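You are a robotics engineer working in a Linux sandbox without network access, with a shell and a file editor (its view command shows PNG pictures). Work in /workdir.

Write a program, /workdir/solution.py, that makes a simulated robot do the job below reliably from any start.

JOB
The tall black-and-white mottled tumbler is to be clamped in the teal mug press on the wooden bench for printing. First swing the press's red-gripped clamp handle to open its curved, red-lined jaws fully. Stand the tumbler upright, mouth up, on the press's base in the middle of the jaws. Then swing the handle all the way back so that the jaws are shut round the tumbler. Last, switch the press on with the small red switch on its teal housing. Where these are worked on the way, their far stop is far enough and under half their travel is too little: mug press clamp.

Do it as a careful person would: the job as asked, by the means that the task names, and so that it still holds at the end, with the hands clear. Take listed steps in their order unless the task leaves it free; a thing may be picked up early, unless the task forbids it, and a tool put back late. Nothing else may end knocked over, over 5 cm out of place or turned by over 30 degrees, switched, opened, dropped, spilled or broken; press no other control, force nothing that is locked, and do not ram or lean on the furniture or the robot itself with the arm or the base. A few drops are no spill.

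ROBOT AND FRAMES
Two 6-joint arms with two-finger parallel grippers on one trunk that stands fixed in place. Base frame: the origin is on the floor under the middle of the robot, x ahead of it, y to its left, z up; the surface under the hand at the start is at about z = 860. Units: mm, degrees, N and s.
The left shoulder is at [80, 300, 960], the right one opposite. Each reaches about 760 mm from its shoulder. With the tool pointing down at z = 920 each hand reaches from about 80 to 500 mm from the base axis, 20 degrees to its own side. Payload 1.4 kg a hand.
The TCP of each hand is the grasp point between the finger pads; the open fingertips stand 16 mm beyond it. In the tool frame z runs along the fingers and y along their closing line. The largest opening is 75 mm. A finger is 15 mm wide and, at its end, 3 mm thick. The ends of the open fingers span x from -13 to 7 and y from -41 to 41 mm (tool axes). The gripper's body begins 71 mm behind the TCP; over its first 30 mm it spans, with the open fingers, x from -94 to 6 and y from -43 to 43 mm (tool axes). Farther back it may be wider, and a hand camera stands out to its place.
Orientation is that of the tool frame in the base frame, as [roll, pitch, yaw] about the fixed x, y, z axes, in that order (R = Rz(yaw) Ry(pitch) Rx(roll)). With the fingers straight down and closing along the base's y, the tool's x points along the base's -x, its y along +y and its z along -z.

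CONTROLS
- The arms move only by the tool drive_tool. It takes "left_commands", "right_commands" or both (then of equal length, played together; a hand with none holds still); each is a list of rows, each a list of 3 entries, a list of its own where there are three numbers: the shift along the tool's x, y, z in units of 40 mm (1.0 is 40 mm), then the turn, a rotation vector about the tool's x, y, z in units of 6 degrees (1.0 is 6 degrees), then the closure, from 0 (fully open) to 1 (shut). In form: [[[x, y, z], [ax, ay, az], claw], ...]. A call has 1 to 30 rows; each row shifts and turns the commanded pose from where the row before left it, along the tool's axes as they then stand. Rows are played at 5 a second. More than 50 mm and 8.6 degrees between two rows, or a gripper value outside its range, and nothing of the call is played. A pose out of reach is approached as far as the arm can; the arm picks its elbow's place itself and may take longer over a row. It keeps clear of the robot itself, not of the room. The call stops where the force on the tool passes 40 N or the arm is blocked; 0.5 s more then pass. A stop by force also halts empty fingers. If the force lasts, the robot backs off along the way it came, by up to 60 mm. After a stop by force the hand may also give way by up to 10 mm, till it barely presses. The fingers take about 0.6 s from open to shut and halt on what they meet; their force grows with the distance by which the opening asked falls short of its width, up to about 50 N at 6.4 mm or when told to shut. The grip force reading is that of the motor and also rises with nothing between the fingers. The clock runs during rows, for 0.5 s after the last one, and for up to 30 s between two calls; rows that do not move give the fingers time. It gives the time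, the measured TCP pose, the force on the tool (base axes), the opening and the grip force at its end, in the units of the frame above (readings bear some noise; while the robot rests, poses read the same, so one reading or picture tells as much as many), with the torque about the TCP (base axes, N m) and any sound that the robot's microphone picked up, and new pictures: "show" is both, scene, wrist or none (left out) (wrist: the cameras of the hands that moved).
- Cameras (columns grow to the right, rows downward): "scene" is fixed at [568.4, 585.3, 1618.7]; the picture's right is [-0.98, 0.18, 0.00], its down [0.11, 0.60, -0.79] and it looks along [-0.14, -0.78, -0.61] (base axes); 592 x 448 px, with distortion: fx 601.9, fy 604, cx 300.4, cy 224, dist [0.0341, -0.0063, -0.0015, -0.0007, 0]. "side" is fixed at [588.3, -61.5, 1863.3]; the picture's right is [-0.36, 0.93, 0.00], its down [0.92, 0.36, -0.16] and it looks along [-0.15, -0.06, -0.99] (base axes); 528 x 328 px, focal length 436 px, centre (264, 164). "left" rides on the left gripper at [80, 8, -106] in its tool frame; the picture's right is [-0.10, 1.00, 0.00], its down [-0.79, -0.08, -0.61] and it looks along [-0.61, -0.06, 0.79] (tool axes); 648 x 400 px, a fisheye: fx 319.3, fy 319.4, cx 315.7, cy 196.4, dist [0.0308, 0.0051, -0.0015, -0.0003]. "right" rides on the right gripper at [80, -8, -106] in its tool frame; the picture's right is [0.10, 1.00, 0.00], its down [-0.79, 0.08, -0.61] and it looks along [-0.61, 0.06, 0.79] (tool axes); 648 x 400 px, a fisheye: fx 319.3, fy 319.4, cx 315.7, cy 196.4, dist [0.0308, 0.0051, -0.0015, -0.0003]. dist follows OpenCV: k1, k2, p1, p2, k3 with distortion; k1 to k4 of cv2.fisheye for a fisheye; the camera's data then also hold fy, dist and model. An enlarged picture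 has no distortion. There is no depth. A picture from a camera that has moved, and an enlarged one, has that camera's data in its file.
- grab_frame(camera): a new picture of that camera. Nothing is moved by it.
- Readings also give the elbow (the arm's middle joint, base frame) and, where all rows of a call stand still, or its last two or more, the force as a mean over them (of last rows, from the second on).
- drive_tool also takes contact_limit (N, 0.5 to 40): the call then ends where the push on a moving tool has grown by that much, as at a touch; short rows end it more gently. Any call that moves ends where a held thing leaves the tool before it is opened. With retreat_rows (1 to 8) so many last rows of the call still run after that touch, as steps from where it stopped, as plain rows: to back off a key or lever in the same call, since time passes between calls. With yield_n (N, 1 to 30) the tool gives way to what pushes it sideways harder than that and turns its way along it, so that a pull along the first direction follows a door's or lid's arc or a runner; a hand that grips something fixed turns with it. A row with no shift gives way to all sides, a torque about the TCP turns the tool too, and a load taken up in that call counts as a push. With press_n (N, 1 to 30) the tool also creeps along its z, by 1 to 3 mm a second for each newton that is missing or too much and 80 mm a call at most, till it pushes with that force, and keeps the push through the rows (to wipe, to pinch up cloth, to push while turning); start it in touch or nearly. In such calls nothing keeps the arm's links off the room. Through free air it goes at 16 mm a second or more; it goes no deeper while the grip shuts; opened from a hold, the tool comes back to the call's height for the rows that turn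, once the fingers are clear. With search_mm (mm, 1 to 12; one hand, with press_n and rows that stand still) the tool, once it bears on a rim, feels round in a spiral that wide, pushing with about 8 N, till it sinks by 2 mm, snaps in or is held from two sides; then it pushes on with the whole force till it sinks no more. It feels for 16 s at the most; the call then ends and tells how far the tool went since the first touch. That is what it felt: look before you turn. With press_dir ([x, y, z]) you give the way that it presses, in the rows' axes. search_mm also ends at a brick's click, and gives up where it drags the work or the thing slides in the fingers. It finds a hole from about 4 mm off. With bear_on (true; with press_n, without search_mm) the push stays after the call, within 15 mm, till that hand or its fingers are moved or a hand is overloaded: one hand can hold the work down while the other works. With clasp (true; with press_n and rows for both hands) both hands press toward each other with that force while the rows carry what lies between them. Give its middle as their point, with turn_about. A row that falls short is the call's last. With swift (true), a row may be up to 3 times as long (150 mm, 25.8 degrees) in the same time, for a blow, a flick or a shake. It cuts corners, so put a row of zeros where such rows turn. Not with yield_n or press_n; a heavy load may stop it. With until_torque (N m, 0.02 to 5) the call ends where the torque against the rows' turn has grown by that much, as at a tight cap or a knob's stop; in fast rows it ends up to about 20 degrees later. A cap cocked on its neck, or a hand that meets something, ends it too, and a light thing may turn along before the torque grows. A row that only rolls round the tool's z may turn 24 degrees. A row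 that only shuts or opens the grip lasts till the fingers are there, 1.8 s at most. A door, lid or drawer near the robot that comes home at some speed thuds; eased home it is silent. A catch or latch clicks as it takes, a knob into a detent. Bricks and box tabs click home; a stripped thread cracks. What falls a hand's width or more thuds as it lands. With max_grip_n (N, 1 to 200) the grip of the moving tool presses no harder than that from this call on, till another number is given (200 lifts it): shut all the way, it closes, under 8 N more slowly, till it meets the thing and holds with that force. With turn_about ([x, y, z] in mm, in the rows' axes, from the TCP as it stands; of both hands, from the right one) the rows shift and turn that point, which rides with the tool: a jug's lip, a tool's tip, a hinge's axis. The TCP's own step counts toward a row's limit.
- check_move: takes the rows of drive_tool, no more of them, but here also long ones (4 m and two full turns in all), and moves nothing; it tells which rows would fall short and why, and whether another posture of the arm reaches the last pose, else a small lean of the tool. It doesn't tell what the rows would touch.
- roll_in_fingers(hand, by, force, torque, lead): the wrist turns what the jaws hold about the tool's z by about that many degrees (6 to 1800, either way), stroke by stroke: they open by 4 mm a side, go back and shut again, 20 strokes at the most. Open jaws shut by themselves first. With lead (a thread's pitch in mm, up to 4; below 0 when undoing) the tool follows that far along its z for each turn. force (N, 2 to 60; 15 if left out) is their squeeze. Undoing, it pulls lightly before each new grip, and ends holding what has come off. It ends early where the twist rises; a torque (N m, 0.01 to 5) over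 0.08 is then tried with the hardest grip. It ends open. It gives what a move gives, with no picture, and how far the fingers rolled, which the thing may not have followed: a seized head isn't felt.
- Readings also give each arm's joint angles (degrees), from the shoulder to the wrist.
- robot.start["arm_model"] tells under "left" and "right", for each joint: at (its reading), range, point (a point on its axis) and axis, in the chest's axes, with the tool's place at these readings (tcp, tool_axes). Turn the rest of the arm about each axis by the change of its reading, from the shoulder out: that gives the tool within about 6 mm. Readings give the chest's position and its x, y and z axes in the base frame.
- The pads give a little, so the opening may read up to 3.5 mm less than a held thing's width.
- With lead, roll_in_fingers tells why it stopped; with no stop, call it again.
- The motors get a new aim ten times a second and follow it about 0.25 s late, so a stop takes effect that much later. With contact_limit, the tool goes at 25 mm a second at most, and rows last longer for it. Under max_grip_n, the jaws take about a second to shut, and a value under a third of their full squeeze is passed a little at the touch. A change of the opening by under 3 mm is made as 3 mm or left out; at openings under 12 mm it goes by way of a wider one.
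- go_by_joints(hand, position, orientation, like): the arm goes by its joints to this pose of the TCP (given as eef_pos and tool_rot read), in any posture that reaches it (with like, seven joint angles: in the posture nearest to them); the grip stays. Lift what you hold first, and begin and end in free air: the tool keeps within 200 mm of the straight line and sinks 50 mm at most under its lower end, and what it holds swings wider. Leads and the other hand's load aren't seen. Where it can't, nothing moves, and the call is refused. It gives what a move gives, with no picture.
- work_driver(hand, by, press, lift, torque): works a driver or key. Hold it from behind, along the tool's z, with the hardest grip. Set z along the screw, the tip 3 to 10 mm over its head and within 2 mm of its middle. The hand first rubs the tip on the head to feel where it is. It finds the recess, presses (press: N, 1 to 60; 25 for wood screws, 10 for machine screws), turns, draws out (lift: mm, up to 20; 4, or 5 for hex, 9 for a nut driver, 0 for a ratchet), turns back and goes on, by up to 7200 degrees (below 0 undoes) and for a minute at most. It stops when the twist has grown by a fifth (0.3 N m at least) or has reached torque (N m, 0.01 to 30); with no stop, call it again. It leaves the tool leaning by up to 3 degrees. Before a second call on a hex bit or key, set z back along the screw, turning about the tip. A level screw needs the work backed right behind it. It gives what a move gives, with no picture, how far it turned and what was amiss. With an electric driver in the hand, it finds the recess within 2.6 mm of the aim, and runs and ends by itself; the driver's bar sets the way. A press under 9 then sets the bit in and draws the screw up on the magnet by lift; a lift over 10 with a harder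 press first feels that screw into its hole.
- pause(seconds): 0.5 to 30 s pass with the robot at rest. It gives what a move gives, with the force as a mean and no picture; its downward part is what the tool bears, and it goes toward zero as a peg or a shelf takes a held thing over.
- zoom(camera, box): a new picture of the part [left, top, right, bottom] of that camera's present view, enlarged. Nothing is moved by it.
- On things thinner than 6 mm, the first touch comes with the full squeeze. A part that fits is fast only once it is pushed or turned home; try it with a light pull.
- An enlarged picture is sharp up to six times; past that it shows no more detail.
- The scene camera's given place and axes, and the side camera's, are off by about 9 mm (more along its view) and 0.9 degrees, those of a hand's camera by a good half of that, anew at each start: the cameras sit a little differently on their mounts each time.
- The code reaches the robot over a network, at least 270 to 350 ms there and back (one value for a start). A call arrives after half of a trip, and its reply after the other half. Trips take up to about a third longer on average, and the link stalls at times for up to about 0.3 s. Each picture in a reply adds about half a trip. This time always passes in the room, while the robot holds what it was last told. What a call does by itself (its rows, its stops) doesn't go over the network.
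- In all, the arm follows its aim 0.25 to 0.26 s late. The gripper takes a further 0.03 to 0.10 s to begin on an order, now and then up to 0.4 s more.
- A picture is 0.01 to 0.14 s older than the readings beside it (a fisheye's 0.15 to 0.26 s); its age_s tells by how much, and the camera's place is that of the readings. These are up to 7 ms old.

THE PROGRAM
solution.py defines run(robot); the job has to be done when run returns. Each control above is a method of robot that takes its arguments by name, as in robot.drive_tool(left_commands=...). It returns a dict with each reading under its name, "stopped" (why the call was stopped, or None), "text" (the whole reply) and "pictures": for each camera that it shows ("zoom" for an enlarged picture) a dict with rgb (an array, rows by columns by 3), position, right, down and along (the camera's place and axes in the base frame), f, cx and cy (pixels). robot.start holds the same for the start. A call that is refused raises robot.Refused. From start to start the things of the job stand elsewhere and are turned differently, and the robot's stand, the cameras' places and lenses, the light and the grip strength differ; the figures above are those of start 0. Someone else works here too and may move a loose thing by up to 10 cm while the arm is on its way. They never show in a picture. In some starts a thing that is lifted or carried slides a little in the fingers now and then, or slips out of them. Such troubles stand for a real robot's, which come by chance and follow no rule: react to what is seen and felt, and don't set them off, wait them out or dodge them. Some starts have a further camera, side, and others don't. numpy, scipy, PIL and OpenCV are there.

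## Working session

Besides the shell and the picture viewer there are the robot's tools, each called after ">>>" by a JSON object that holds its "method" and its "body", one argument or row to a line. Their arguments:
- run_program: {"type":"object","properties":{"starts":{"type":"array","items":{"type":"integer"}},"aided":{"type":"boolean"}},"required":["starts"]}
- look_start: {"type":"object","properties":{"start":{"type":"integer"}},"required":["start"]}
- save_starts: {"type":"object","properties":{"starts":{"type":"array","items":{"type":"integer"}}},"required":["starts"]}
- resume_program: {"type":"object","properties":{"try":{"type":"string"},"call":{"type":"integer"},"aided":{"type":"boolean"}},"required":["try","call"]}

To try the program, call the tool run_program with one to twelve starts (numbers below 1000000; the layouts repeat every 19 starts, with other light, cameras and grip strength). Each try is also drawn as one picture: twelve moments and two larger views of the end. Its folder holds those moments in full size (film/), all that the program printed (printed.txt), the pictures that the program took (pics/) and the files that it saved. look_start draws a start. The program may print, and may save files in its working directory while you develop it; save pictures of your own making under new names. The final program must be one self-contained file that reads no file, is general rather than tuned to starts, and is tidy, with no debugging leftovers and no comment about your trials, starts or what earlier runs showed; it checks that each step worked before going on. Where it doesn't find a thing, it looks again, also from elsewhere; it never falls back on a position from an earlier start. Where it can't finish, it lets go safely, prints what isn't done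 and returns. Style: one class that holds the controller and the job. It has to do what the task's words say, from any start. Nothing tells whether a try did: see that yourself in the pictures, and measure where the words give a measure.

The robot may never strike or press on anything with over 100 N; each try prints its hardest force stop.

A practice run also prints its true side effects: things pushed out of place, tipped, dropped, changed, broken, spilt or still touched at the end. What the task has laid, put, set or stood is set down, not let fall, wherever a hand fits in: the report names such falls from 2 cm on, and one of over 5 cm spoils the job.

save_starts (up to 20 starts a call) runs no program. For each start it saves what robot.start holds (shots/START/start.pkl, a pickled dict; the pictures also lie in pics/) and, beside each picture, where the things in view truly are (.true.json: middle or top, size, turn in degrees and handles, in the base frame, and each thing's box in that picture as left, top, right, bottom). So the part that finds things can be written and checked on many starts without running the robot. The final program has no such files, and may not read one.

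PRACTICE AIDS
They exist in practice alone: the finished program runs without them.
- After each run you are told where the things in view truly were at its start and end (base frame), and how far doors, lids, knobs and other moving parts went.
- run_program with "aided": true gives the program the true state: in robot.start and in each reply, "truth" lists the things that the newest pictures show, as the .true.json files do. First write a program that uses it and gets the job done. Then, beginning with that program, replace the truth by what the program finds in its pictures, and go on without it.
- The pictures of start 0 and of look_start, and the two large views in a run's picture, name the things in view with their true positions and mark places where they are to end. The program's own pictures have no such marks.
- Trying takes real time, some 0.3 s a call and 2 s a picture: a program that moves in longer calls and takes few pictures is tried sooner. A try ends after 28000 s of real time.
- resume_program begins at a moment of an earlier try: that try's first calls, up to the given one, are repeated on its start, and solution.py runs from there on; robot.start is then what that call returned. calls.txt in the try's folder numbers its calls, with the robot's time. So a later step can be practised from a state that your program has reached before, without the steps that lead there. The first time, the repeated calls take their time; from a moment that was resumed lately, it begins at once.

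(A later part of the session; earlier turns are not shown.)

View /tmp/a.png

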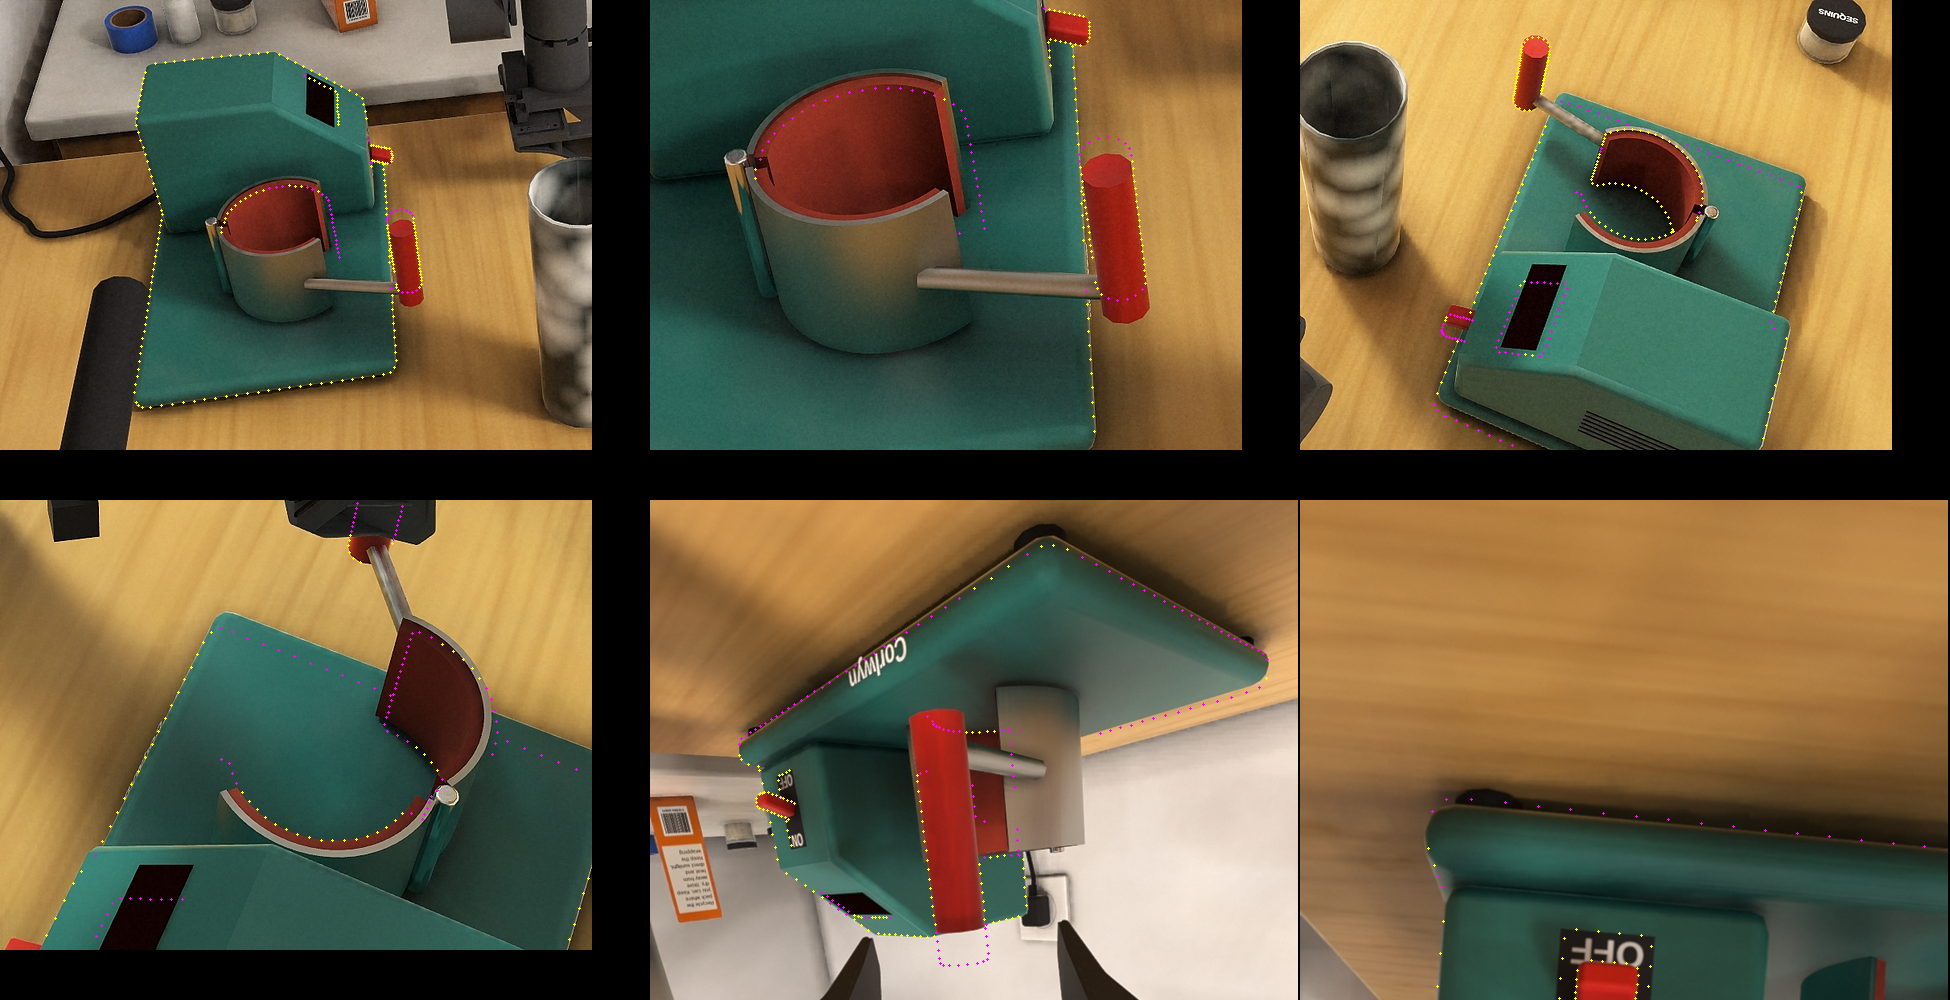

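```bash
cd /workdir; ls; ls dev runs; wc -l dev/*.py
```

```text
dev
pics
runs
shots
solution.py
start0
dev:
X.pkl
base.py
cal1.py
forces.py
kin.py
mont.py
vis.py

runs:
002_start0
002_start1
002_start4
003_start0
004_start13
005_start0
006_start12
007_start12
   74 dev/base.py
   19 dev/cal1.py
   14 dev/forces.py
   47 dev/kin.py
    8 dev/mont.py
  147 dev/vis.py
  309 total
```

```bash
cd /workdir; cat dev/vis.py; cat dev/cal1.py
```

```text
import numpy as np, cv2, json, glob, pickle, itertools
from scipy.spatial import ConvexHull
from scipy.spatial.transform import Rotation
from PIL import Image
NONE,TEAL,RED,BLACK,STEEL,MOTTLED,FINGER,HIDDEN=range(8)
def turn(v): return cv2.Rodrigues(np.asarray(v,float))[0]
def unit(v): return v/np.linalg.norm(v,axis=-1,keepdims=True)
def load(f):
    p=json.load(open(f.replace('.png','.json')))
    for k in('position','right','down','along','dist'):
        if k in p: p[k]=np.array(p[k],float)
    p['rgb']=np.array(Image.open(f).convert('RGB')); return p
def axes(pic):
    u,_,v=np.linalg.svd(np.column_stack([pic['right'],pic['down'],pic['along']])); return u@v
def to_pixels(pic,P):
    x,y,z=P[...,0],P[...,1],P[...,2]
    k=pic.get('dist')
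    if pic.get('model')=='fisheye':
        r=np.hypot(x,y)+1e-9; t=np.arctan2(r,z); s=t*t
        g=t*(1+s*(k[0]+s*(k[1]+s*(k[2]+s*k[3]))))/r
        a,b=x*g,y*g
    else:
        z=np.maximum(z,1e-3); a,b=x/z,y/z
        if k is not None:
            s=np.minimum(a*a+b*b,1); g=1+s*(k[0]+s*(k[1]+s*k[4]))
            a,b=a*g+2*k[2]*a*b+k[3]*(s+2*a*a),b*g+k[2]*(s+2*b*b)+2*k[3]*a*b
    return np.stack([pic['cx']+pic['f']*a,pic['cy']+pic.get('fy',pic['f'])*b],-1)
def solid(frame,colour,corners,rounding=0,step=5):
    pts=np.array(corners,float)
    if rounding:
        ball=unit(np.array([d for d in itertools.product((-1,0,1),repeat=3) if any(d)],float))
        pts=(pts[:,None]+rounding*ball).reshape(-1,3)
    hull=ConvexHull(pts); eq=hull.equations; E=[]
    for i,(tri,nb) in enumerate(zip(hull.simplices,hull.neighbors)):
        for k,j in enumerate(nb):
            a,b=pts[np.delete(tri,k)]; L=np.linalg.norm(b-a)
            if j>i and eq[i,:3]@eq[j,:3]<0.9999 and L>0.5*step:
                n=max(1,round(L/step))
                E+=[np.r_[a+(b-a)*(m+.5)/n,(b-a)/L,eq[i,:3],eq[j,:3]] for m in range(n)]
    return dict(frame=frame,colour=colour,planes=np.unique(eq.round(5),axis=0),edges=np.array(E).reshape(-1,12))
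def box(x,y,z): return list(itertools.product(x,y,z))
def ring(c,r,z,n=16,a0=0,a1=None):
    a=np.radians(np.linspace(a0,a1,n) if a1 is not None else np.arange(n)*360/n+a0)
    return [(c[0]+r*np.cos(t),c[1]+r*np.sin(t),z) for t in a]
PAR=dict(bx0=-80,bx1=120,by0=-175,by1=95,bz0=4,bz1=22,br=7,hx0=-70,hx1=110,hy0=-170,hy1=-86,hzf=90,hxs=0,hz1=150,hr=5,
 pw=11,pz0=33,pz1=79,d0=.3,d1=.7,dw=25,ll=21,lw=7,lt=4,ri=40,rm=45,ro=48,jz0=23,jz1=97,f0=-14,f1=-150,m0=-6,m1=135,gx=-97,gy=55,gz0=65,gz1=135,gr=10,px=52.2,py=-9.2,pr=5)
def press(p):
    g=type('o',(),p); S=[]; r=g.br
    S.append(solid('press',TEAL,box((g.bx0+r,g.bx1-r),(g.by0+r,g.by1-r),(g.bz0+r,g.bz1-r)),r,8))
    r=g.hr; s=unit(np.array([g.hxs-g.hx0,g.hz1-g.hzf])); n=np.array([-s[1],s[0]])
    a=np.array([g.hx0,g.hzf])-r*n
    A=a+s*(g.hx0+r-a[0])/s[0]; Bq=a+s*(g.hz1-r-a[1])/s[1]
    prof=[(g.hx0+r,20),tuple(A),tuple(Bq),(g.hx1-r,g.hz1-r),(g.hx1-r,20)]
    S.append(solid('press',TEAL,[(x,y,z) for x,z in prof for y in(g.hy0+r,g.hy1-r)],r,8))
    S.append(solid('press',BLACK,box((g.hx0-.3,g.hx0+1),(-128-g.pw,-128+g.pw),(g.pz0,g.pz1))))
    L=np.hypot(g.hxs-g.hx0,g.hz1-g.hzf)
    q=[np.array([g.hx0,g.hzf])+s*L*t+n*h for t in(g.d0,g.d1) for h in(.3,-1)]
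    S.append(solid('press',BLACK,[(x,y,z) for x,z in q for y in(-128-g.dw,-128+g.dw)]))
    S.append(solid('lever',RED,box((-g.ll+1.5,2),(-g.lw+1.5,g.lw-1.5),(-g.lt+1.5,g.lt-1.5)),1.5,2.5))
    for fr,a0,a1 in(('press',g.f0,g.f1),('jaw',g.m0,g.m1)):
        an=np.linspace(a0,a1,11)
        for u,v in zip(an,an[1:]):
            for col,r0,r1 in((RED,g.ri,g.rm),(STEEL,g.rm,g.ro)):
                S.append(solid(fr,col,[q for r in(r0,r1) for z in(g.jz0,g.jz1) for q in ring((0,0),r,z,2,u,v)]))
    S.append(solid('press',STEEL,ring((g.px,g.py),g.pr,22,8)+ring((g.px,g.py),g.pr,g.jz1+3,8)))
    S.append(solid('jaw',RED,ring((g.gx,g.gy),g.gr,g.gz0,16)+ring((g.gx,g.gy),g.gr,g.gz1,16),step=3.5))
    S.append(solid('jaw',STEEL,[(x,y+d,75+e) for x,y in((-30,36),(-92,53)) for d in(-5,5) for e in(-6,6)]))
    return S
def frames(p,x,y,yaw,jaw,lever):
    R=turn([0,0,yaw]); t=np.array([x,y,860.]); piv=np.array([p['px'],p['py'],0]); Rj=turn([0,0,-jaw])
    return {'press':(R,t),'jaw':(R@Rj,t+R@(piv-Rj@piv)),'lever':(R@turn([0,lever-np.radians(22),0]),t+R@[-70,-128,56])}
def cast(S,F,eye,D):
    depth=np.full(len(D),np.inf); col=np.zeros(len(D),int)
    for fr,(R,t) in F.items():
        ss=[s for s in S if s['frame']==fr]
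        if not ss: continue
        pl=np.vstack([s['planes'] for s in ss]); i=np.cumsum([0]+[len(s['planes']) for s in ss[:-1]])
        den=(D@R)@pl[:,:3].T+1e-12; tt=-(pl[:,:3]@((eye-t)@R)+pl[:,3])/den
        tin=np.maximum.reduceat(np.where(den<0,tt,-np.inf),i,1); tout=np.minimum.reduceat(np.where(den>0,tt,np.inf),i,1)
        tin[(tin>tout)|(tin<0)]=np.inf
        k=tin.argmin(1); d=tin.min(1); m=d<depth
        depth[m]=d[m]; col[m]=np.array([s['colour'] for s in ss])[k[m]]
    return depth,col
def outline(S,F,pic,Rc,eye,gap=1.5):
    P=[];T=[];L=[];FR=[];C=[]
    for s in S:
        if s['colour'] in(STEEL,HIDDEN) or s['frame'] not in F: continue
        R,t=F[s['frame']]; e=s['edges']; v=e[:,:3]-(eye-t)@R
        a=(v*e[:,6:9]).sum(1)<0; b=(v*e[:,9:]).sum(1)<0
        e=e[a!=b]
        L.append(e[:,:3]); P.append(e[:,:3]@R.T+t); T.append(e[:,3:6]@R.T); FR+=[s['frame']]*len(e); C+=[s['colour']]*len(e)
    P,T,L,FR,C=np.vstack(P),np.vstack(T),np.vstack(L),np.array(FR),np.array(C)
    u=to_pixels(pic,(P-eye)@Rc); H,W=pic['rgb'].shape[:2]
    m=(u[:,0]>3)&(u[:,0]<W-4)&(u[:,1]>3)&(u[:,1]<H-4)&((P-eye)@Rc[:,2]>20)
    P,T,L,FR,C,u=P[m],T[m],L[m],FR[m],C[m],u[m]
    d=np.linalg.norm(P-eye,axis=1); V=unit(P-eye); N=unit(np.cross(V,T)); e=gap/pic['f']
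    d1,c1=cast(S,F,eye,unit(V-e*N)); d2,c2=cast(S,F,eye,unit(V+e*N)); d0,_=cast(S,F,eye,V)
    flip=c2==C; N[flip]*=-1; cin=np.where(flip,c2,c1); cout=np.where(flip,c1,c2)
    m=(cin==C)&(cout!=C)&(d0>d-1.5)&(cout!=HIDDEN)&~((C==TEAL)&np.isin(cout,(STEEL,RED,BLACK)))
    t=unit(to_pixels(pic,(P+.1*T-eye)@Rc)-u); n=np.stack([-t[:,1],t[:,0]],1)
    n*=np.sign(((to_pixels(pic,(P+.1*N-eye)@Rc)-u)*n).sum(1))[:,None]
    return dict(L=L[m],P=P[m],frame=FR[m],inner=C[m],outer=cout[m],u=u[m],n=n[m])
def sample(img,u):
    sh=u.shape[:-1]; u=u.reshape(len(u),-1,2).astype(np.float32)
    return cv2.remap(img,u[...,0],u[...,1],cv2.INTER_LINEAR,borderMode=cv2.BORDER_REPLICATE).reshape(sh+img.shape[2:])
def ramp(v,a,b): return np.clip((v-a)/(b-a),0,1)
def tealness(c):
    r,g,b=c[...,0],c[...,1],c[...,2]
    return ramp((g-r)/(g+12),.12,.3)*ramp(b/(g+1),.5,.65)*ramp(b/(g+1),1.5,1.25)
def redness(c):
    r,g,b=c[...,0],c[...,1],c[...,2]
    return ramp((r-g)/(r+10),.42,.56)*ramp((g-b)/(r+10),.26,.18)
def respond(pic,o,reach,w=2):
    img=pic.setdefault('smooth',cv2.GaussianBlur(pic['rgb'].astype(np.float32),(0,0),.7))
    t=np.arange(-reach-w-1,reach+w+2); n=o['n']; tg=np.stack([-n[:,1],n[:,0]],1)
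    c=sum(sample(img,o['u'][:,None]+t[None,:,None]*n[:,None]+k*tg[:,None]) for k in(-1.5,0,1.5))/3
    g=np.linalg.norm(c[:,2:]-c[:,:-2],axis=2)[:,w:-w]
    a,b=c[:,:-2*w-2],c[:,2*w+2:]
    fit=np.zeros_like(g); I=o['inner'][:,None]
    fit=np.where(I==TEAL,tealness(a)*(1-tealness(b)),fit)
    fit=np.where(I==RED,redness(a)*(1-redness(b)),fit)
    fit=np.where(I==BLACK,tealness(b)*(1-tealness(a))*(1-redness(a)),fit)
    return g,fit
def pick(g,fit,reach,sig):
    t=np.arange(-reach,reach+1)
    peak=np.zeros(g.shape,bool); peak[:,1:-1]=(g[:,1:-1]>=g[:,:-2])&(g[:,1:-1]>=g[:,2:])
    s=peak*fit*g/(g+15)
    k=np.clip((s*np.exp(-.5*(t/sig)**2)).argmax(1),1,2*reach-1); i=np.arange(len(g))
    a,b,c=g[i,k-1],g[i,k],g[i,k+1]
    return t[k]+np.clip(.5*(a-c)/np.minimum(a-2*b+c,-1e-6),-.5,.5),s[i,k]
def draw(pic,o,off=None,w=None,k=2):
    im=cv2.resize(pic['rgb'],None,fx=k,fy=k,interpolation=cv2.INTER_CUBIC)
    for i,u in enumerate(o['u']):
        cv2.circle(im,tuple(((u+.5)*k-.5).round().astype(int).tolist()),1,(255,255,0) if w is None or w[i]>.15 else (255,0,255),-1)
    return im
def fitcam(S,F,pic,x,sp,sr,reaches=(40,25,12,6,4,4)):
    R0=axes(pic); P0=np.diag(1/np.r_[[sp]*3,[np.radians(sr)]*3]**2)
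    cam=lambda x:(turn(x[3:])@R0,pic['position']+x[:3])
    for reach in reaches:
        o=outline(S,F,pic,*cam(x)); off,w=pick(*respond(pic,o,reach),reach,reach*.7); tgt=o['u']+off[:,None]*o['n']
        def res(x):
            R,e=cam(x); return ((to_pixels(pic,(o['P']-e)@R)-tgt)*o['n']).sum(1)
        for it in range(4):
            r=res(x); J=np.stack([(res(x+d)-r)/d.sum() for d in np.diag([.1]*3+[1e-4]*3)],1)
            sc=max(.7,reach/4); W=w*(w>.15)/(1+(r/sc)**2)/sc**2*.2
            x=x-np.linalg.solve(J.T@(W[:,None]*J)+P0,J.T@(W*r)+P0@x)
    return x,o,res(x),w,tgt
import sys; sys.path.insert(0,'dev')
from vis import *
import os
V=[('runs/002_start0/pics/00%d_zoom.png'%i,690,0,9,.9) for i in(1,3,5)]+[('runs/002_start4/pics/001_zoom.png',690,0,9,.9)]+[('runs/002_start1/pics/00%d_zoom.png'%i,640,0,9,.9) for i in(1,3,5)]
V+=[('runs/007_start12/pics/02%d_zoom.png'%i,640,40,9,.9) for i in(4,5)]
V+=[('runs/004_start13/pics/0%s_zoom.png'%i,690,0,12,3) for i in('05','07','29','31','34','48')]+[('runs/004_start13/pics/049_zoom.png',690,0,9,.9)]
V+=[('runs/003_start0/pics/%s_right.png'%i,690,0,12,3) for i in('004','038','039')]
V+=[('runs/007_start12/pics/003_right.png',640,0,12,3)]
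if __name__=='__main__':
    P=pickle.load(open('dev/par.pkl','rb')) if os.path.exists('dev/par.pkl') else PAR
    S=press(P); X=[]; ims=[]
    for f,x,j,sp,sr in V:
        pic=load(f); F=frames(P,x,-160,0,np.radians(j),0); z=pic['f']>800
        xx,o,r,w,_=fitcam(S,F,pic,np.zeros(6),sp,sr,(70,50,40,25,12,8,6) if z else (40,25,12,6,4,4)); X.append(xx)
        print(f[5:],xx[:3].round(1),np.degrees(xx[3:]).round(1),len(r),(w>.15).mean().round(2),np.median(abs(r[w>.15])).round(2))
        im=draw(pic,o,w=w,k=1); c=np.zeros((500,650,3),np.uint8); c[:min(500,im.shape[0]),:im.shape[1]]=im[:500]; ims.append(c)
    pickle.dump(X,open('dev/X.pkl','wb'))
    sel=[ims[i] for i in(0,1,4,7,10,12)]
    Image.fromarray(np.vstack([np.hstack(sel[:3]),np.hstack(sel[3:])])).save('/tmp/a.png')
```

```bash
cd /workdir; cat dev/kin.py; cat dev/base.py; cat solution.py | tail -80
```

```text
import numpy as np, pickle
from scipy.spatial.transform import Rotation as Rot
def rv(v):
    v=np.asarray(v,float); a=np.linalg.norm(v)
    if a<1e-12: return np.eye(3)
    k=v/a; K=np.array([[0,-k[2],k[1]],[k[2],0,-k[0]],[-k[1],k[0],0]])
    return np.eye(3)+np.sin(a)*K+(1-np.cos(a))*K@K
def lg(R): return Rot.from_matrix(R).as_rotvec()
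def aim(yaw,pitch,roll=0):
    y,p=np.radians([yaw,pitch])
    z=np.array([np.cos(y)*np.cos(p),np.sin(y)*np.cos(p),-np.sin(p)]); yy=np.array([-np.sin(y),np.cos(y),0])
    return np.column_stack([np.cross(yy,z),yy,z])@rv([0,0,np.radians(roll)])
class Arm:
    def __init__(s,start,side):
        m=start['arm_model'][side]; k=[0,1,3,4,5,6]
        c=np.array(start['chest position'])
        s.q0=np.radians(m['at'])[k]; s.lim=np.radians(m['range'])[k]
        s.pt=np.array(m['point'])[k]+c; s.ax=np.array(m['axis'])[k]; s.ax/=np.linalg.norm(s.ax,axis=1)[:,None]
        s.tcp=np.array(m['tcp'])+c; u,_,v=np.linalg.svd(np.array(m['tool_axes']).T); s.R0=u@v
    def fk(s,q):
        R=np.eye(3); t=np.zeros(3); P=[];A=[]
        for i in range(6):
            P.append(R@s.pt[i]+t); A.append(R@s.ax[i])
            Ri=rv(s.ax[i]*(q[i]-s.q0[i])); t=R@(s.pt[i]-Ri@s.pt[i])+t; R=R@Ri
        return R@s.tcp+t,R@s.R0,np.array(P),np.array(A)
    def ik(s,p,R,q=None):
        q=s.q0.copy() if q is None else q.copy()
        for it in range(100):
            p1,R1,P,A=s.fk(q)
            e=np.r_[p-p1,200*lg(R@R1.T)]
            if np.linalg.norm(e)<0.05: break
            J=np.vstack([np.cross(A,p1-P).T,200*A.T])
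            dq=np.linalg.solve(J.T@J+25*np.eye(6),J.T@e)
            dq*=min(1,0.3/np.abs(dq).max())
            q=np.clip(q+dq,s.lim[:,0],s.lim[:,1])
        return q,np.linalg.norm(e)
if __name__=='__main__':
    st=pickle.load(open('shots/0/start.pkl','rb'))
    a=Arm(st,'right')
    np.set_printoptions(precision=0,suppress=True,linewidth=200)
    for z in (960,990):
      for th in (0,10,20,30):
        print('z',z,'pitch',th)
        for r in (200,230,260,300,400,560,650,690):
            q,e=a.ik(np.array([60+r,-300,z]),aim(0,th))
            print('   ',r,np.degrees(q),round(e,1),end=';')
        print()
import numpy as np, pickle
from scipy.spatial.transform import Rotation as Rot
np.set_printoptions(precision=1,suppress=True,linewidth=200)
def rv(v): return Rot.from_rotvec(v).as_matrix()
def lg(R): return Rot.from_matrix(R).as_rotvec()
def aim(yaw,pitch,roll=0):
    y,p=np.radians([yaw,pitch])
    z=np.array([np.cos(y)*np.cos(p),np.sin(y)*np.cos(p),-np.sin(p)]); yy=np.array([-np.sin(y),np.cos(y),0])
    return np.column_stack([np.cross(yy,z),yy,z])@rv([0,0,np.radians(roll)])
def proj(p,P):
    d=np.array(P,float)-p['position']; z=d@p['along']
    return np.array([p['cx']+p['f']*(d@p['right'])/z,p['cy']+p['f']*(d@p['down'])/z]),z
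class B:
    def __init__(s,robot):
        s.r=robot; s.last=robot.start; s.cmd={h:s.pose(h) for h in('left','right')}; s.claw={'left':0,'right':0}; s.log=[]
    def pose(s,h): return np.array(s.last[h+'_eef_pos']),Rot.from_euler('xyz',s.last[h+'_tool_rot'],degrees=True).as_matrix()
    def truth(s,n):
        for t in s.last.get('truth',[]):
            if t['name']==n: return t
    def go(s,h,p=None,R=None,step=25,claw=None,tag='',hold=0,**kw):
        p0,R0=s.cmd[h]; p=p0 if p is None else np.array(p,float); R=R0 if R is None else R
        if claw is not None: s.claw[h]=claw
        w=lg(R0.T@R); n=max(1,int(np.ceil(max(np.linalg.norm(p-p0)/step,np.degrees(np.linalg.norm(w))/6))))
        rows=[]
        for i in range(n):
            Ri=R0@rv(w*i/n)
            rows.append([list(Ri.T@(p-p0)/n/40),list(np.degrees(w)/n/6),s.claw[h]])
        rows+=[[[0,0,0],[0,0,0],s.claw[h]]]*hold
        s.last=s.r.drive_tool(**{h+'_commands':rows},**kw); s.cmd[h]=(p,R)
        s.rep(h,tag)
        return s.last
    def rep(s,h,tag=''):
        L=s.last; pm,Rm=s.pose(h); p,R=s.cmd[h]
        print(tag,h[0],'t%.1f'%L['clock'],'cmd',p,'err',pm-p,np.degrees(lg(Rm@R.T)),'F',np.array(L[h+'_contact_force']),'open',L[h+'_opening'],L[h+'_gripper_force'],L['stopped'] or '')
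        s.log.append((tag,h,s.cmd[h],L))
    def zoom(s,cam,c,r,tag=''):
        p=s.r.start['pictures'][cam]
        u,z=proj(p,c); h=r*p['f']/z; H,W=p['rgb'].shape[:2]
        box=[max(0,u[0]-h),max(0,u[1]-h*.76),min(W,u[0]+h),min(H,u[1]+h*.76)]
        try: L=s.r.zoom(camera=cam,box=[int(b) for b in box]); s.log.append((tag,cam,None,L))
        except s.r.Refused as e: print('refused',e)
    def save(s): pickle.dump(s.log,open('log.pkl','wb'))
class Arm:
    def __init__(s,start,side):
        m=start['arm_model'][side]; k=[0,1,3,4,5,6]
        c=np.array(start['chest position'])
        s.q0=np.radians(m['at'])[k]; s.lim=np.radians(m['range'])[k]
        s.pt=np.array(m['point'])[k]+c; s.ax=np.array(m['axis'])[k]; s.ax/=np.linalg.norm(s.ax,axis=1)[:,None]
        s.tcp=np.array(m['tcp'])+c; u,_,v=np.linalg.svd(np.array(m['tool_axes']).T); s.R0=u@v
    def fk(s,q):
        R=np.eye(3); t=np.zeros(3); P=[];A=[]
        for i in range(6):
            P.append(R@s.pt[i]+t); A.append(R@s.ax[i])
            Ri=rv(s.ax[i]*(q[i]-s.q0[i])); t=R@(s.pt[i]-Ri@s.pt[i])+t; R=R@Ri
        return R@s.tcp+t,R@s.R0,np.array(P),np.array(A)
    def ik(s,p,R,q=None):
        q=s.q0.copy() if q is None else q.copy()
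        for it in range(100):
            p1,R1,P,A=s.fk(q)
            e=np.r_[p-p1,200*lg(R@R1.T)]
            if np.linalg.norm(e)<0.05: break
            J=np.vstack([np.cross(A,p1-P).T,200*A.T])
            dq=np.linalg.solve(J.T@J+25*np.eye(6),J.T@e)
            dq*=min(1,0.3/np.abs(dq).max())
            q=np.clip(q+dq,s.lim[:,0],s.lim[:,1])
        return q,np.linalg.norm(e)

KP=np.array([80,80,80,12,10.5,10.])
def qof(b,h): return np.radians(b.last[h+'_joint angles'])[[0,1,3,4,5,6]]
def loaded(a,p,R,F,q):
    q,e=a.ik(p,R,q); p1,R1,P,A=a.fk(q)
    tau=np.cross(A,p1-P)@np.array(F)/1000
    return a.fk(q+tau/KP)[:2]
def snd(L): return [l for l in L['text'].split('\n') if not l.startswith(('left','right','chest','clock','stops so'))]
        p=s.r.start['pictures'][cam]
        u,z=proj(p,c); h=r*p['f']/z; H,W=p['rgb'].shape[:2]
        box=[max(0,u[0]-h),max(0,u[1]-h*.76),min(W,u[0]+h),min(H,u[1]+h*.76)]
        try: L=s.r.zoom(camera=cam,box=[int(b) for b in box]); s.log.append((tag,cam,None,L))
        except s.r.Refused as e: print('refused',e)
    def save(s): pickle.dump(s.log,open('log.pkl','wb'))
class Arm:
    def __init__(s,start,side):
        m=start['arm_model'][side]; k=[0,1,3,4,5,6]
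        c=np.array(start['chest position'])
        s.q0=np.radians(m['at'])[k]; s.lim=np.radians(m['range'])[k]
        s.pt=np.array(m['point'])[k]+c; s.ax=np.array(m['axis'])[k]; s.ax/=np.linalg.norm(s.ax,axis=1)[:,None]
        s.tcp=np.array(m['tcp'])+c; u,_,v=np.linalg.svd(np.array(m['tool_axes']).T); s.R0=u@v
    def fk(s,q):
        R=np.eye(3); t=np.zeros(3); P=[];A=[]
        for i in range(6):
            P.append(R@s.pt[i]+t); A.append(R@s.ax[i])
            Ri=rv(s.ax[i]*(q[i]-s.q0[i])); t=R@(s.pt[i]-Ri@s.pt[i])+t; R=R@Ri
        return R@s.tcp+t,R@s.R0,np.array(P),np.array(A)
    def ik(s,p,R,q=None):
        q=s.q0.copy() if q is None else q.copy()
        for it in range(100):
            p1,R1,P,A=s.fk(q)
            e=np.r_[p-p1,200*lg(R@R1.T)]
            if np.linalg.norm(e)<0.05: break
            J=np.vstack([np.cross(A,p1-P).T,200*A.T])
            dq=np.linalg.solve(J.T@J+25*np.eye(6),J.T@e)
            dq*=min(1,0.3/np.abs(dq).max())
            q=np.clip(q+dq,s.lim[:,0],s.lim[:,1])
        return q,np.linalg.norm(e)

KP=np.array([80,80,80,12,10.5,10.])
def qof(b,h): return np.radians(b.last[h+'_joint angles'])[[0,1,3,4,5,6]]
def loaded(a,p,R,F,q):
    q,e=a.ik(p,R,q); p1,R1,P,A=a.fk(q)
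    tau=np.cross(A,p1-P)@np.array(F)/1000
    return a.fk(q+tau/KP)[:2]
def snd(L): return [l for l in L['text'].split('\n') if not l.startswith(('left','right','chest','clock','stops so'))]
def run(robot):
    b=B(robot); h='right'; A=Arm(robot.start,h)
    cuff=np.array(b.truth('mug press cuff')['top']); piv=np.array(b.truth('mug press clamp')['pivot'])
    H0=np.array(b.truth('mug press clamp')['handles'][0])
    def handle(a): return piv+rv([0,0,-np.radians(a)])@(H0-piv)+[0,0,-3]
    def now():
        t=b.truth('mug press clamp'); c=b.truth('mug press cuff'); print('   clamp',t and (t['now'],t['pivot']),c and c['yaw'],b.last.get(h+'_mean force'),snd(b.last)); return t['now']
    def dirv(a): return np.array([np.cos(np.radians(a)),np.sin(np.radians(a)),0])
    b.go(h,[380,-300,1000],aim(0,80),tag='up')
    b.go(h,[400,-300,1000],aim(0,35),tag='up')
    R=aim(55,30)
    b.go(h,handle(0)-R[:,2]*70,R,tag='pre',hold=3,claw=0.3,show='wrist')
    b.go(h,handle(0)+[0,0,8]+R[:,2]*0,R,step=15,tag='at',hold=3,show='both'); now()
    b.go(h,claw=1,hold=6,tag='grip',show='both'); now()
    p0,R0=b.pose(h)
    extra=np.zeros(3)
    for F in (12,18,22,25,27,29,31,33,35,37,38,39):
        Fd=F*aim(62,22)[:,2]
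        b.go(h,*loaded(A,b.pose(h)[0],R0,Fd+extra,qof(b,h)),step=5,tag='F%d'%F,hold=3,show='both'); a=now()
        m=-np.array(b.last[h+'_mean force']); extra+=0.6*(Fd-m)
        print('      tangential %.1f'%(m@dirv(67)),'tcp',b.pose(h)[0]-p0,'extra',extra)
        if a>4 or b.last['stopped'] or abs(b.truth('mug press cuff')['yaw']+90)>3: break
    off=p0-handle(0)
    if a>4:
      for t in (10,20,30,36,40,43,46,50):
        if t<a: continue
        b.go(h,handle(t)+off,aim(55-t*.5,30),step=5,tag='a%d'%t,hold=3,show='scene'); a=now()
    b.go(h,*b.pose(h),step=10,tag='relax',hold=2,show='scene'); now()
    b.go(h,claw=.3,hold=4,tag='rel',show='both'); now()
    if a>4:
      b.zoom('scene',cuff+[-20,30,40],130); b.zoom('side',cuff+[0,0,40],150)
      b.go(h,claw=1,hold=4,tag='grip',show='both'); now()
      for t in (35,30,20,10,5,0):
        b.go(h,handle(t)+off,aim(55-t*.5,30),step=5,tag='a%d'%t,hold=3,show='scene'); a=now()
      for F in (8,12,16,20,24,28,32,36):
        if a<0.2 or b.last['stopped']: break
        b.go(h,*loaded(A,p0,R0,-F*dirv(60),qof(b,h)),step=5,tag='F%d'%F,hold=3,show='scene'); a=now()
      b.go(h,*b.pose(h),step=5,tag='relax',hold=2,show='scene'); now()
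      b.go(h,claw=.3,hold=4,tag='rel',show='both'); now()
    b.go(h,handle(0)-R[:,2]*60,R,tag='off',hold=3,show='both'); now()
    b.save()
    print('\n'*1600)
```

View /workdir/start0/pics/000_scene.png

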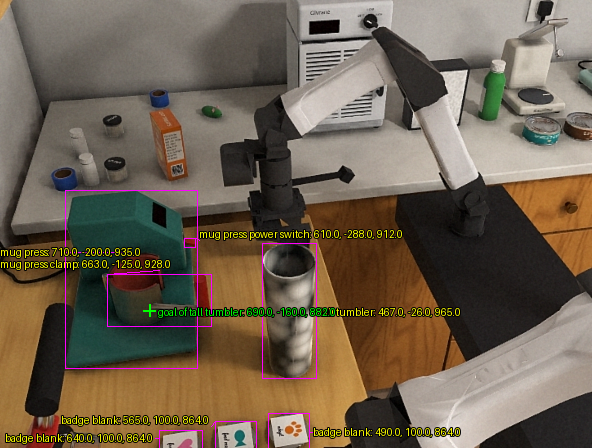

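```bash
cd /workdir; time python dev/cal1.py; cat shots/0/pics/000_scene.true.json | python -m json.tool --compact | head -c 3500
```

```text
002_start0/pics/001_zoom.png [-3.5  8.  -0.6] [ 0.   0.1 -0.2] 260 0.85 0.4
002_start0/pics/003_zoom.png [-1.1  3.4  0.7] [0.1 0.6 0.1] 143 0.64 0.75
002_start0/pics/005_zoom.png [-2.5  0.5  1.1] [0.5 0.1 0. ] 388 0.75 0.27
002_start4/pics/001_zoom.png [-7.3 -4.6 -6.4] [ 0.3  1.1 -0.4] 233 0.67 0.67
002_start1/pics/001_zoom.png [ 1.4  4.  -6.5] [-0.8  0.5  0. ] 261 0.66 0.59
002_start1/pics/003_zoom.png [-2.3  8.3 -7.6] [-1.   0.3 -0. ] 157 0.71 0.43
002_start1/pics/005_zoom.png [1.3 0.2 8.8] [-0.1  0.2  0.4] 392 0.71 0.44
007_start12/pics/024_zoom.png [ 2.4 -3.3  8. ] [-0.2  0.1 -0.4] 144 0.42 0.57
007_start12/pics/025_zoom.png [ 1.7  0.5 -4.5] [ 0.   0.2 -0.3] 338 0.38 0.36
004_start13/pics/005_zoom.png [-3.3  8.6 -0.3] [ 0.4 -0.1  0.9] 279 0.67 0.43
004_start13/pics/007_zoom.png [-3.3  7.6 -3.1] [0.5 0.4 1. ] 248 0.48 0.42
004_start13/pics/029_zoom.png [-10.8   6.3   7.2] [-0.3 -2.6 -1. ] 306 0.51 0.39
004_start13/pics/031_zoom.png [-6.4  3.1  6.8] [-0.4 -2.4 -0.7] 88 0.67 1.0
004_start13/pics/034_zoom.png [-2.5  5.9  7.4] [ 0.1 -0.9 -2.1] 87 0.38 0.47
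004_start13/pics/048_zoom.png [-6.8  2.7  5.6] [-0.3 -2.7 -0.7] 88 0.67 0.98
004_start13/pics/049_zoom.png [ 3.4 -2.5 -5.1] [ 0.2 -0.6  0.9] 134 0.43 0.69
003_start0/pics/004_right.png [-2.5 -2.  -0.1] [-1.2  1.7 -0.2] 311 0.61 0.34
003_start0/pics/038_right.png [-1.7 -5.7  2.1] [-1.3  1.4 -0.1] 281 0.63 0.27
003_start0/pics/039_right.png [-2.2 -5.7  2.8] [-1.4  1.5 -0.1] 238 0.62 0.3
007_start12/pics/003_right.png [-3.1  6.9 -0.2] [ 0.4  2.8 -1.3] 187 0.48 0.43
{"time_s":0.0,"things":[{"name":"mug press clamp","centre":[663.0,-125.0,928.0],"handles":[[593.0,-105.0,960.0]],"moves":"turns","axis":[0.0,0.0,-1.0],"pivot":[742.0,-169.0,860.0],"now":0.0,"shut_open":[0.0,40.0],"box":[107,274,211,326]},{"name":"tall tumbler","centre":[467.0,-26.0,965.0],"size":[74.0,74.0,210.0],"yaw":-40.0,"tilt":0,"foot_top_z":[860.0,1070.0],"box":[262,243,316,378]},{"name":"mug press cuff","top":[690.0,-160.0,882.0],"size":[96.0,96.0],"yaw":-90.0},{"name":"mug press power switch","centre":[610.0,-288.0,912.0],"handles":[[605.0,-288.0,910.0]],"moves":"turns","axis":[0.0,1.0,0.0],"pivot":[620.0,-288.0,916.0],"now":-0.0,"shut_open":[0.0,44.0],"box":[184,238,195,247]},{"name":"jar candle","centre":[547.0,412.0,900.0],"size":[72.0,72.0,80.0],"yaw":-12.0,"tilt":0,"foot_top_z":[860.0,940.0]},{"name":"badge blank","centre":[490.0,100.0,864.0],"size":[58.0,58.0,8.0],"yaw":90.0,"tilt":0,"foot_top_z":[860.0,868.0],"box":[268,413,309,452]},{"name":"craft paint bottle","centre":[635.0,370.0,907.0],"size":[34.0,32.0,95.0],"yaw":-160.0,"tilt":0,"foot_top_z":[860.0,955.0]},{"name":"badge blank","centre":[565.0,100.0,864.0],"size":[58.0,58.0,8.0],"yaw":90.0,"tilt":0,"foot_top_z":[860.0,868.0],"box":[215,421,256,454]},{"name":"craft bench column 3 top drawer","centre":[592.0,275.0,706.0],"handles":[[358.0,275.0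,730.0]],"moves":"slides","axis":[-1.0,0.0,0.0],"now":0.0,"shut_open":[0.0,410.0]},{"name":"craft bench column 4 top drawer","centre":[597.0,-171.0,727.0],"handles":[[358.0,-171.0,749.0]],"moves":"slides","axis":[-1.0,0.0,0.0],"now":0.0,"shut_open":[0.0,410.0]},{"name":"badge press","centre":[685.0,230.0,922.0],"size":[150.0,340.0,125.0],"yaw":-90.0,"tilt":0,"foot_top_z":[860.0,985.0]},{"name":"badge blank","centre":[640.0,100.0,864.0],"size":[58.0,58.0,8.0],"yaw":90.0,"tilt":0,"foot_top_z":[860.0,868.0],"box":[159,430,202,454]},{"name":"mug press","centre":[710.0,-200.0,935.0],"size":[270.0,200.0,150.0],"yaw":-90.0,"tilt":0,"foot_top_z":[860.0,1010.0],"box":[65,190,197,368]},{"name":"tag engraver start button","centre":[614.0,550.0,913.0],"handles":[[614.0,550.0,916.0]],"moves":"slides","axis":[0.0,0.0,-1.0],"now":-0.0,"shut_open":[0.0,3.0]},{"name":"pet tag","centre":[480.0,660.0,861.0],"size":[38.0,38.0,3.0],"yaw":-90.0,"tilt":0,"foot_top_z":[860.0,863.0]},{"name":"craft bench column 4 second drawer","centre":[597.0,-171.0,580.0],"handles":[[358.0,-171.0,602.0]],"moves":"slides","axis":[-1.0,0.0,0.0],"now":0.0,"shut_open":[0.0,410.0]}]}
real	0m3.841s
user	0m6.200s
sys	0m0.180s
```

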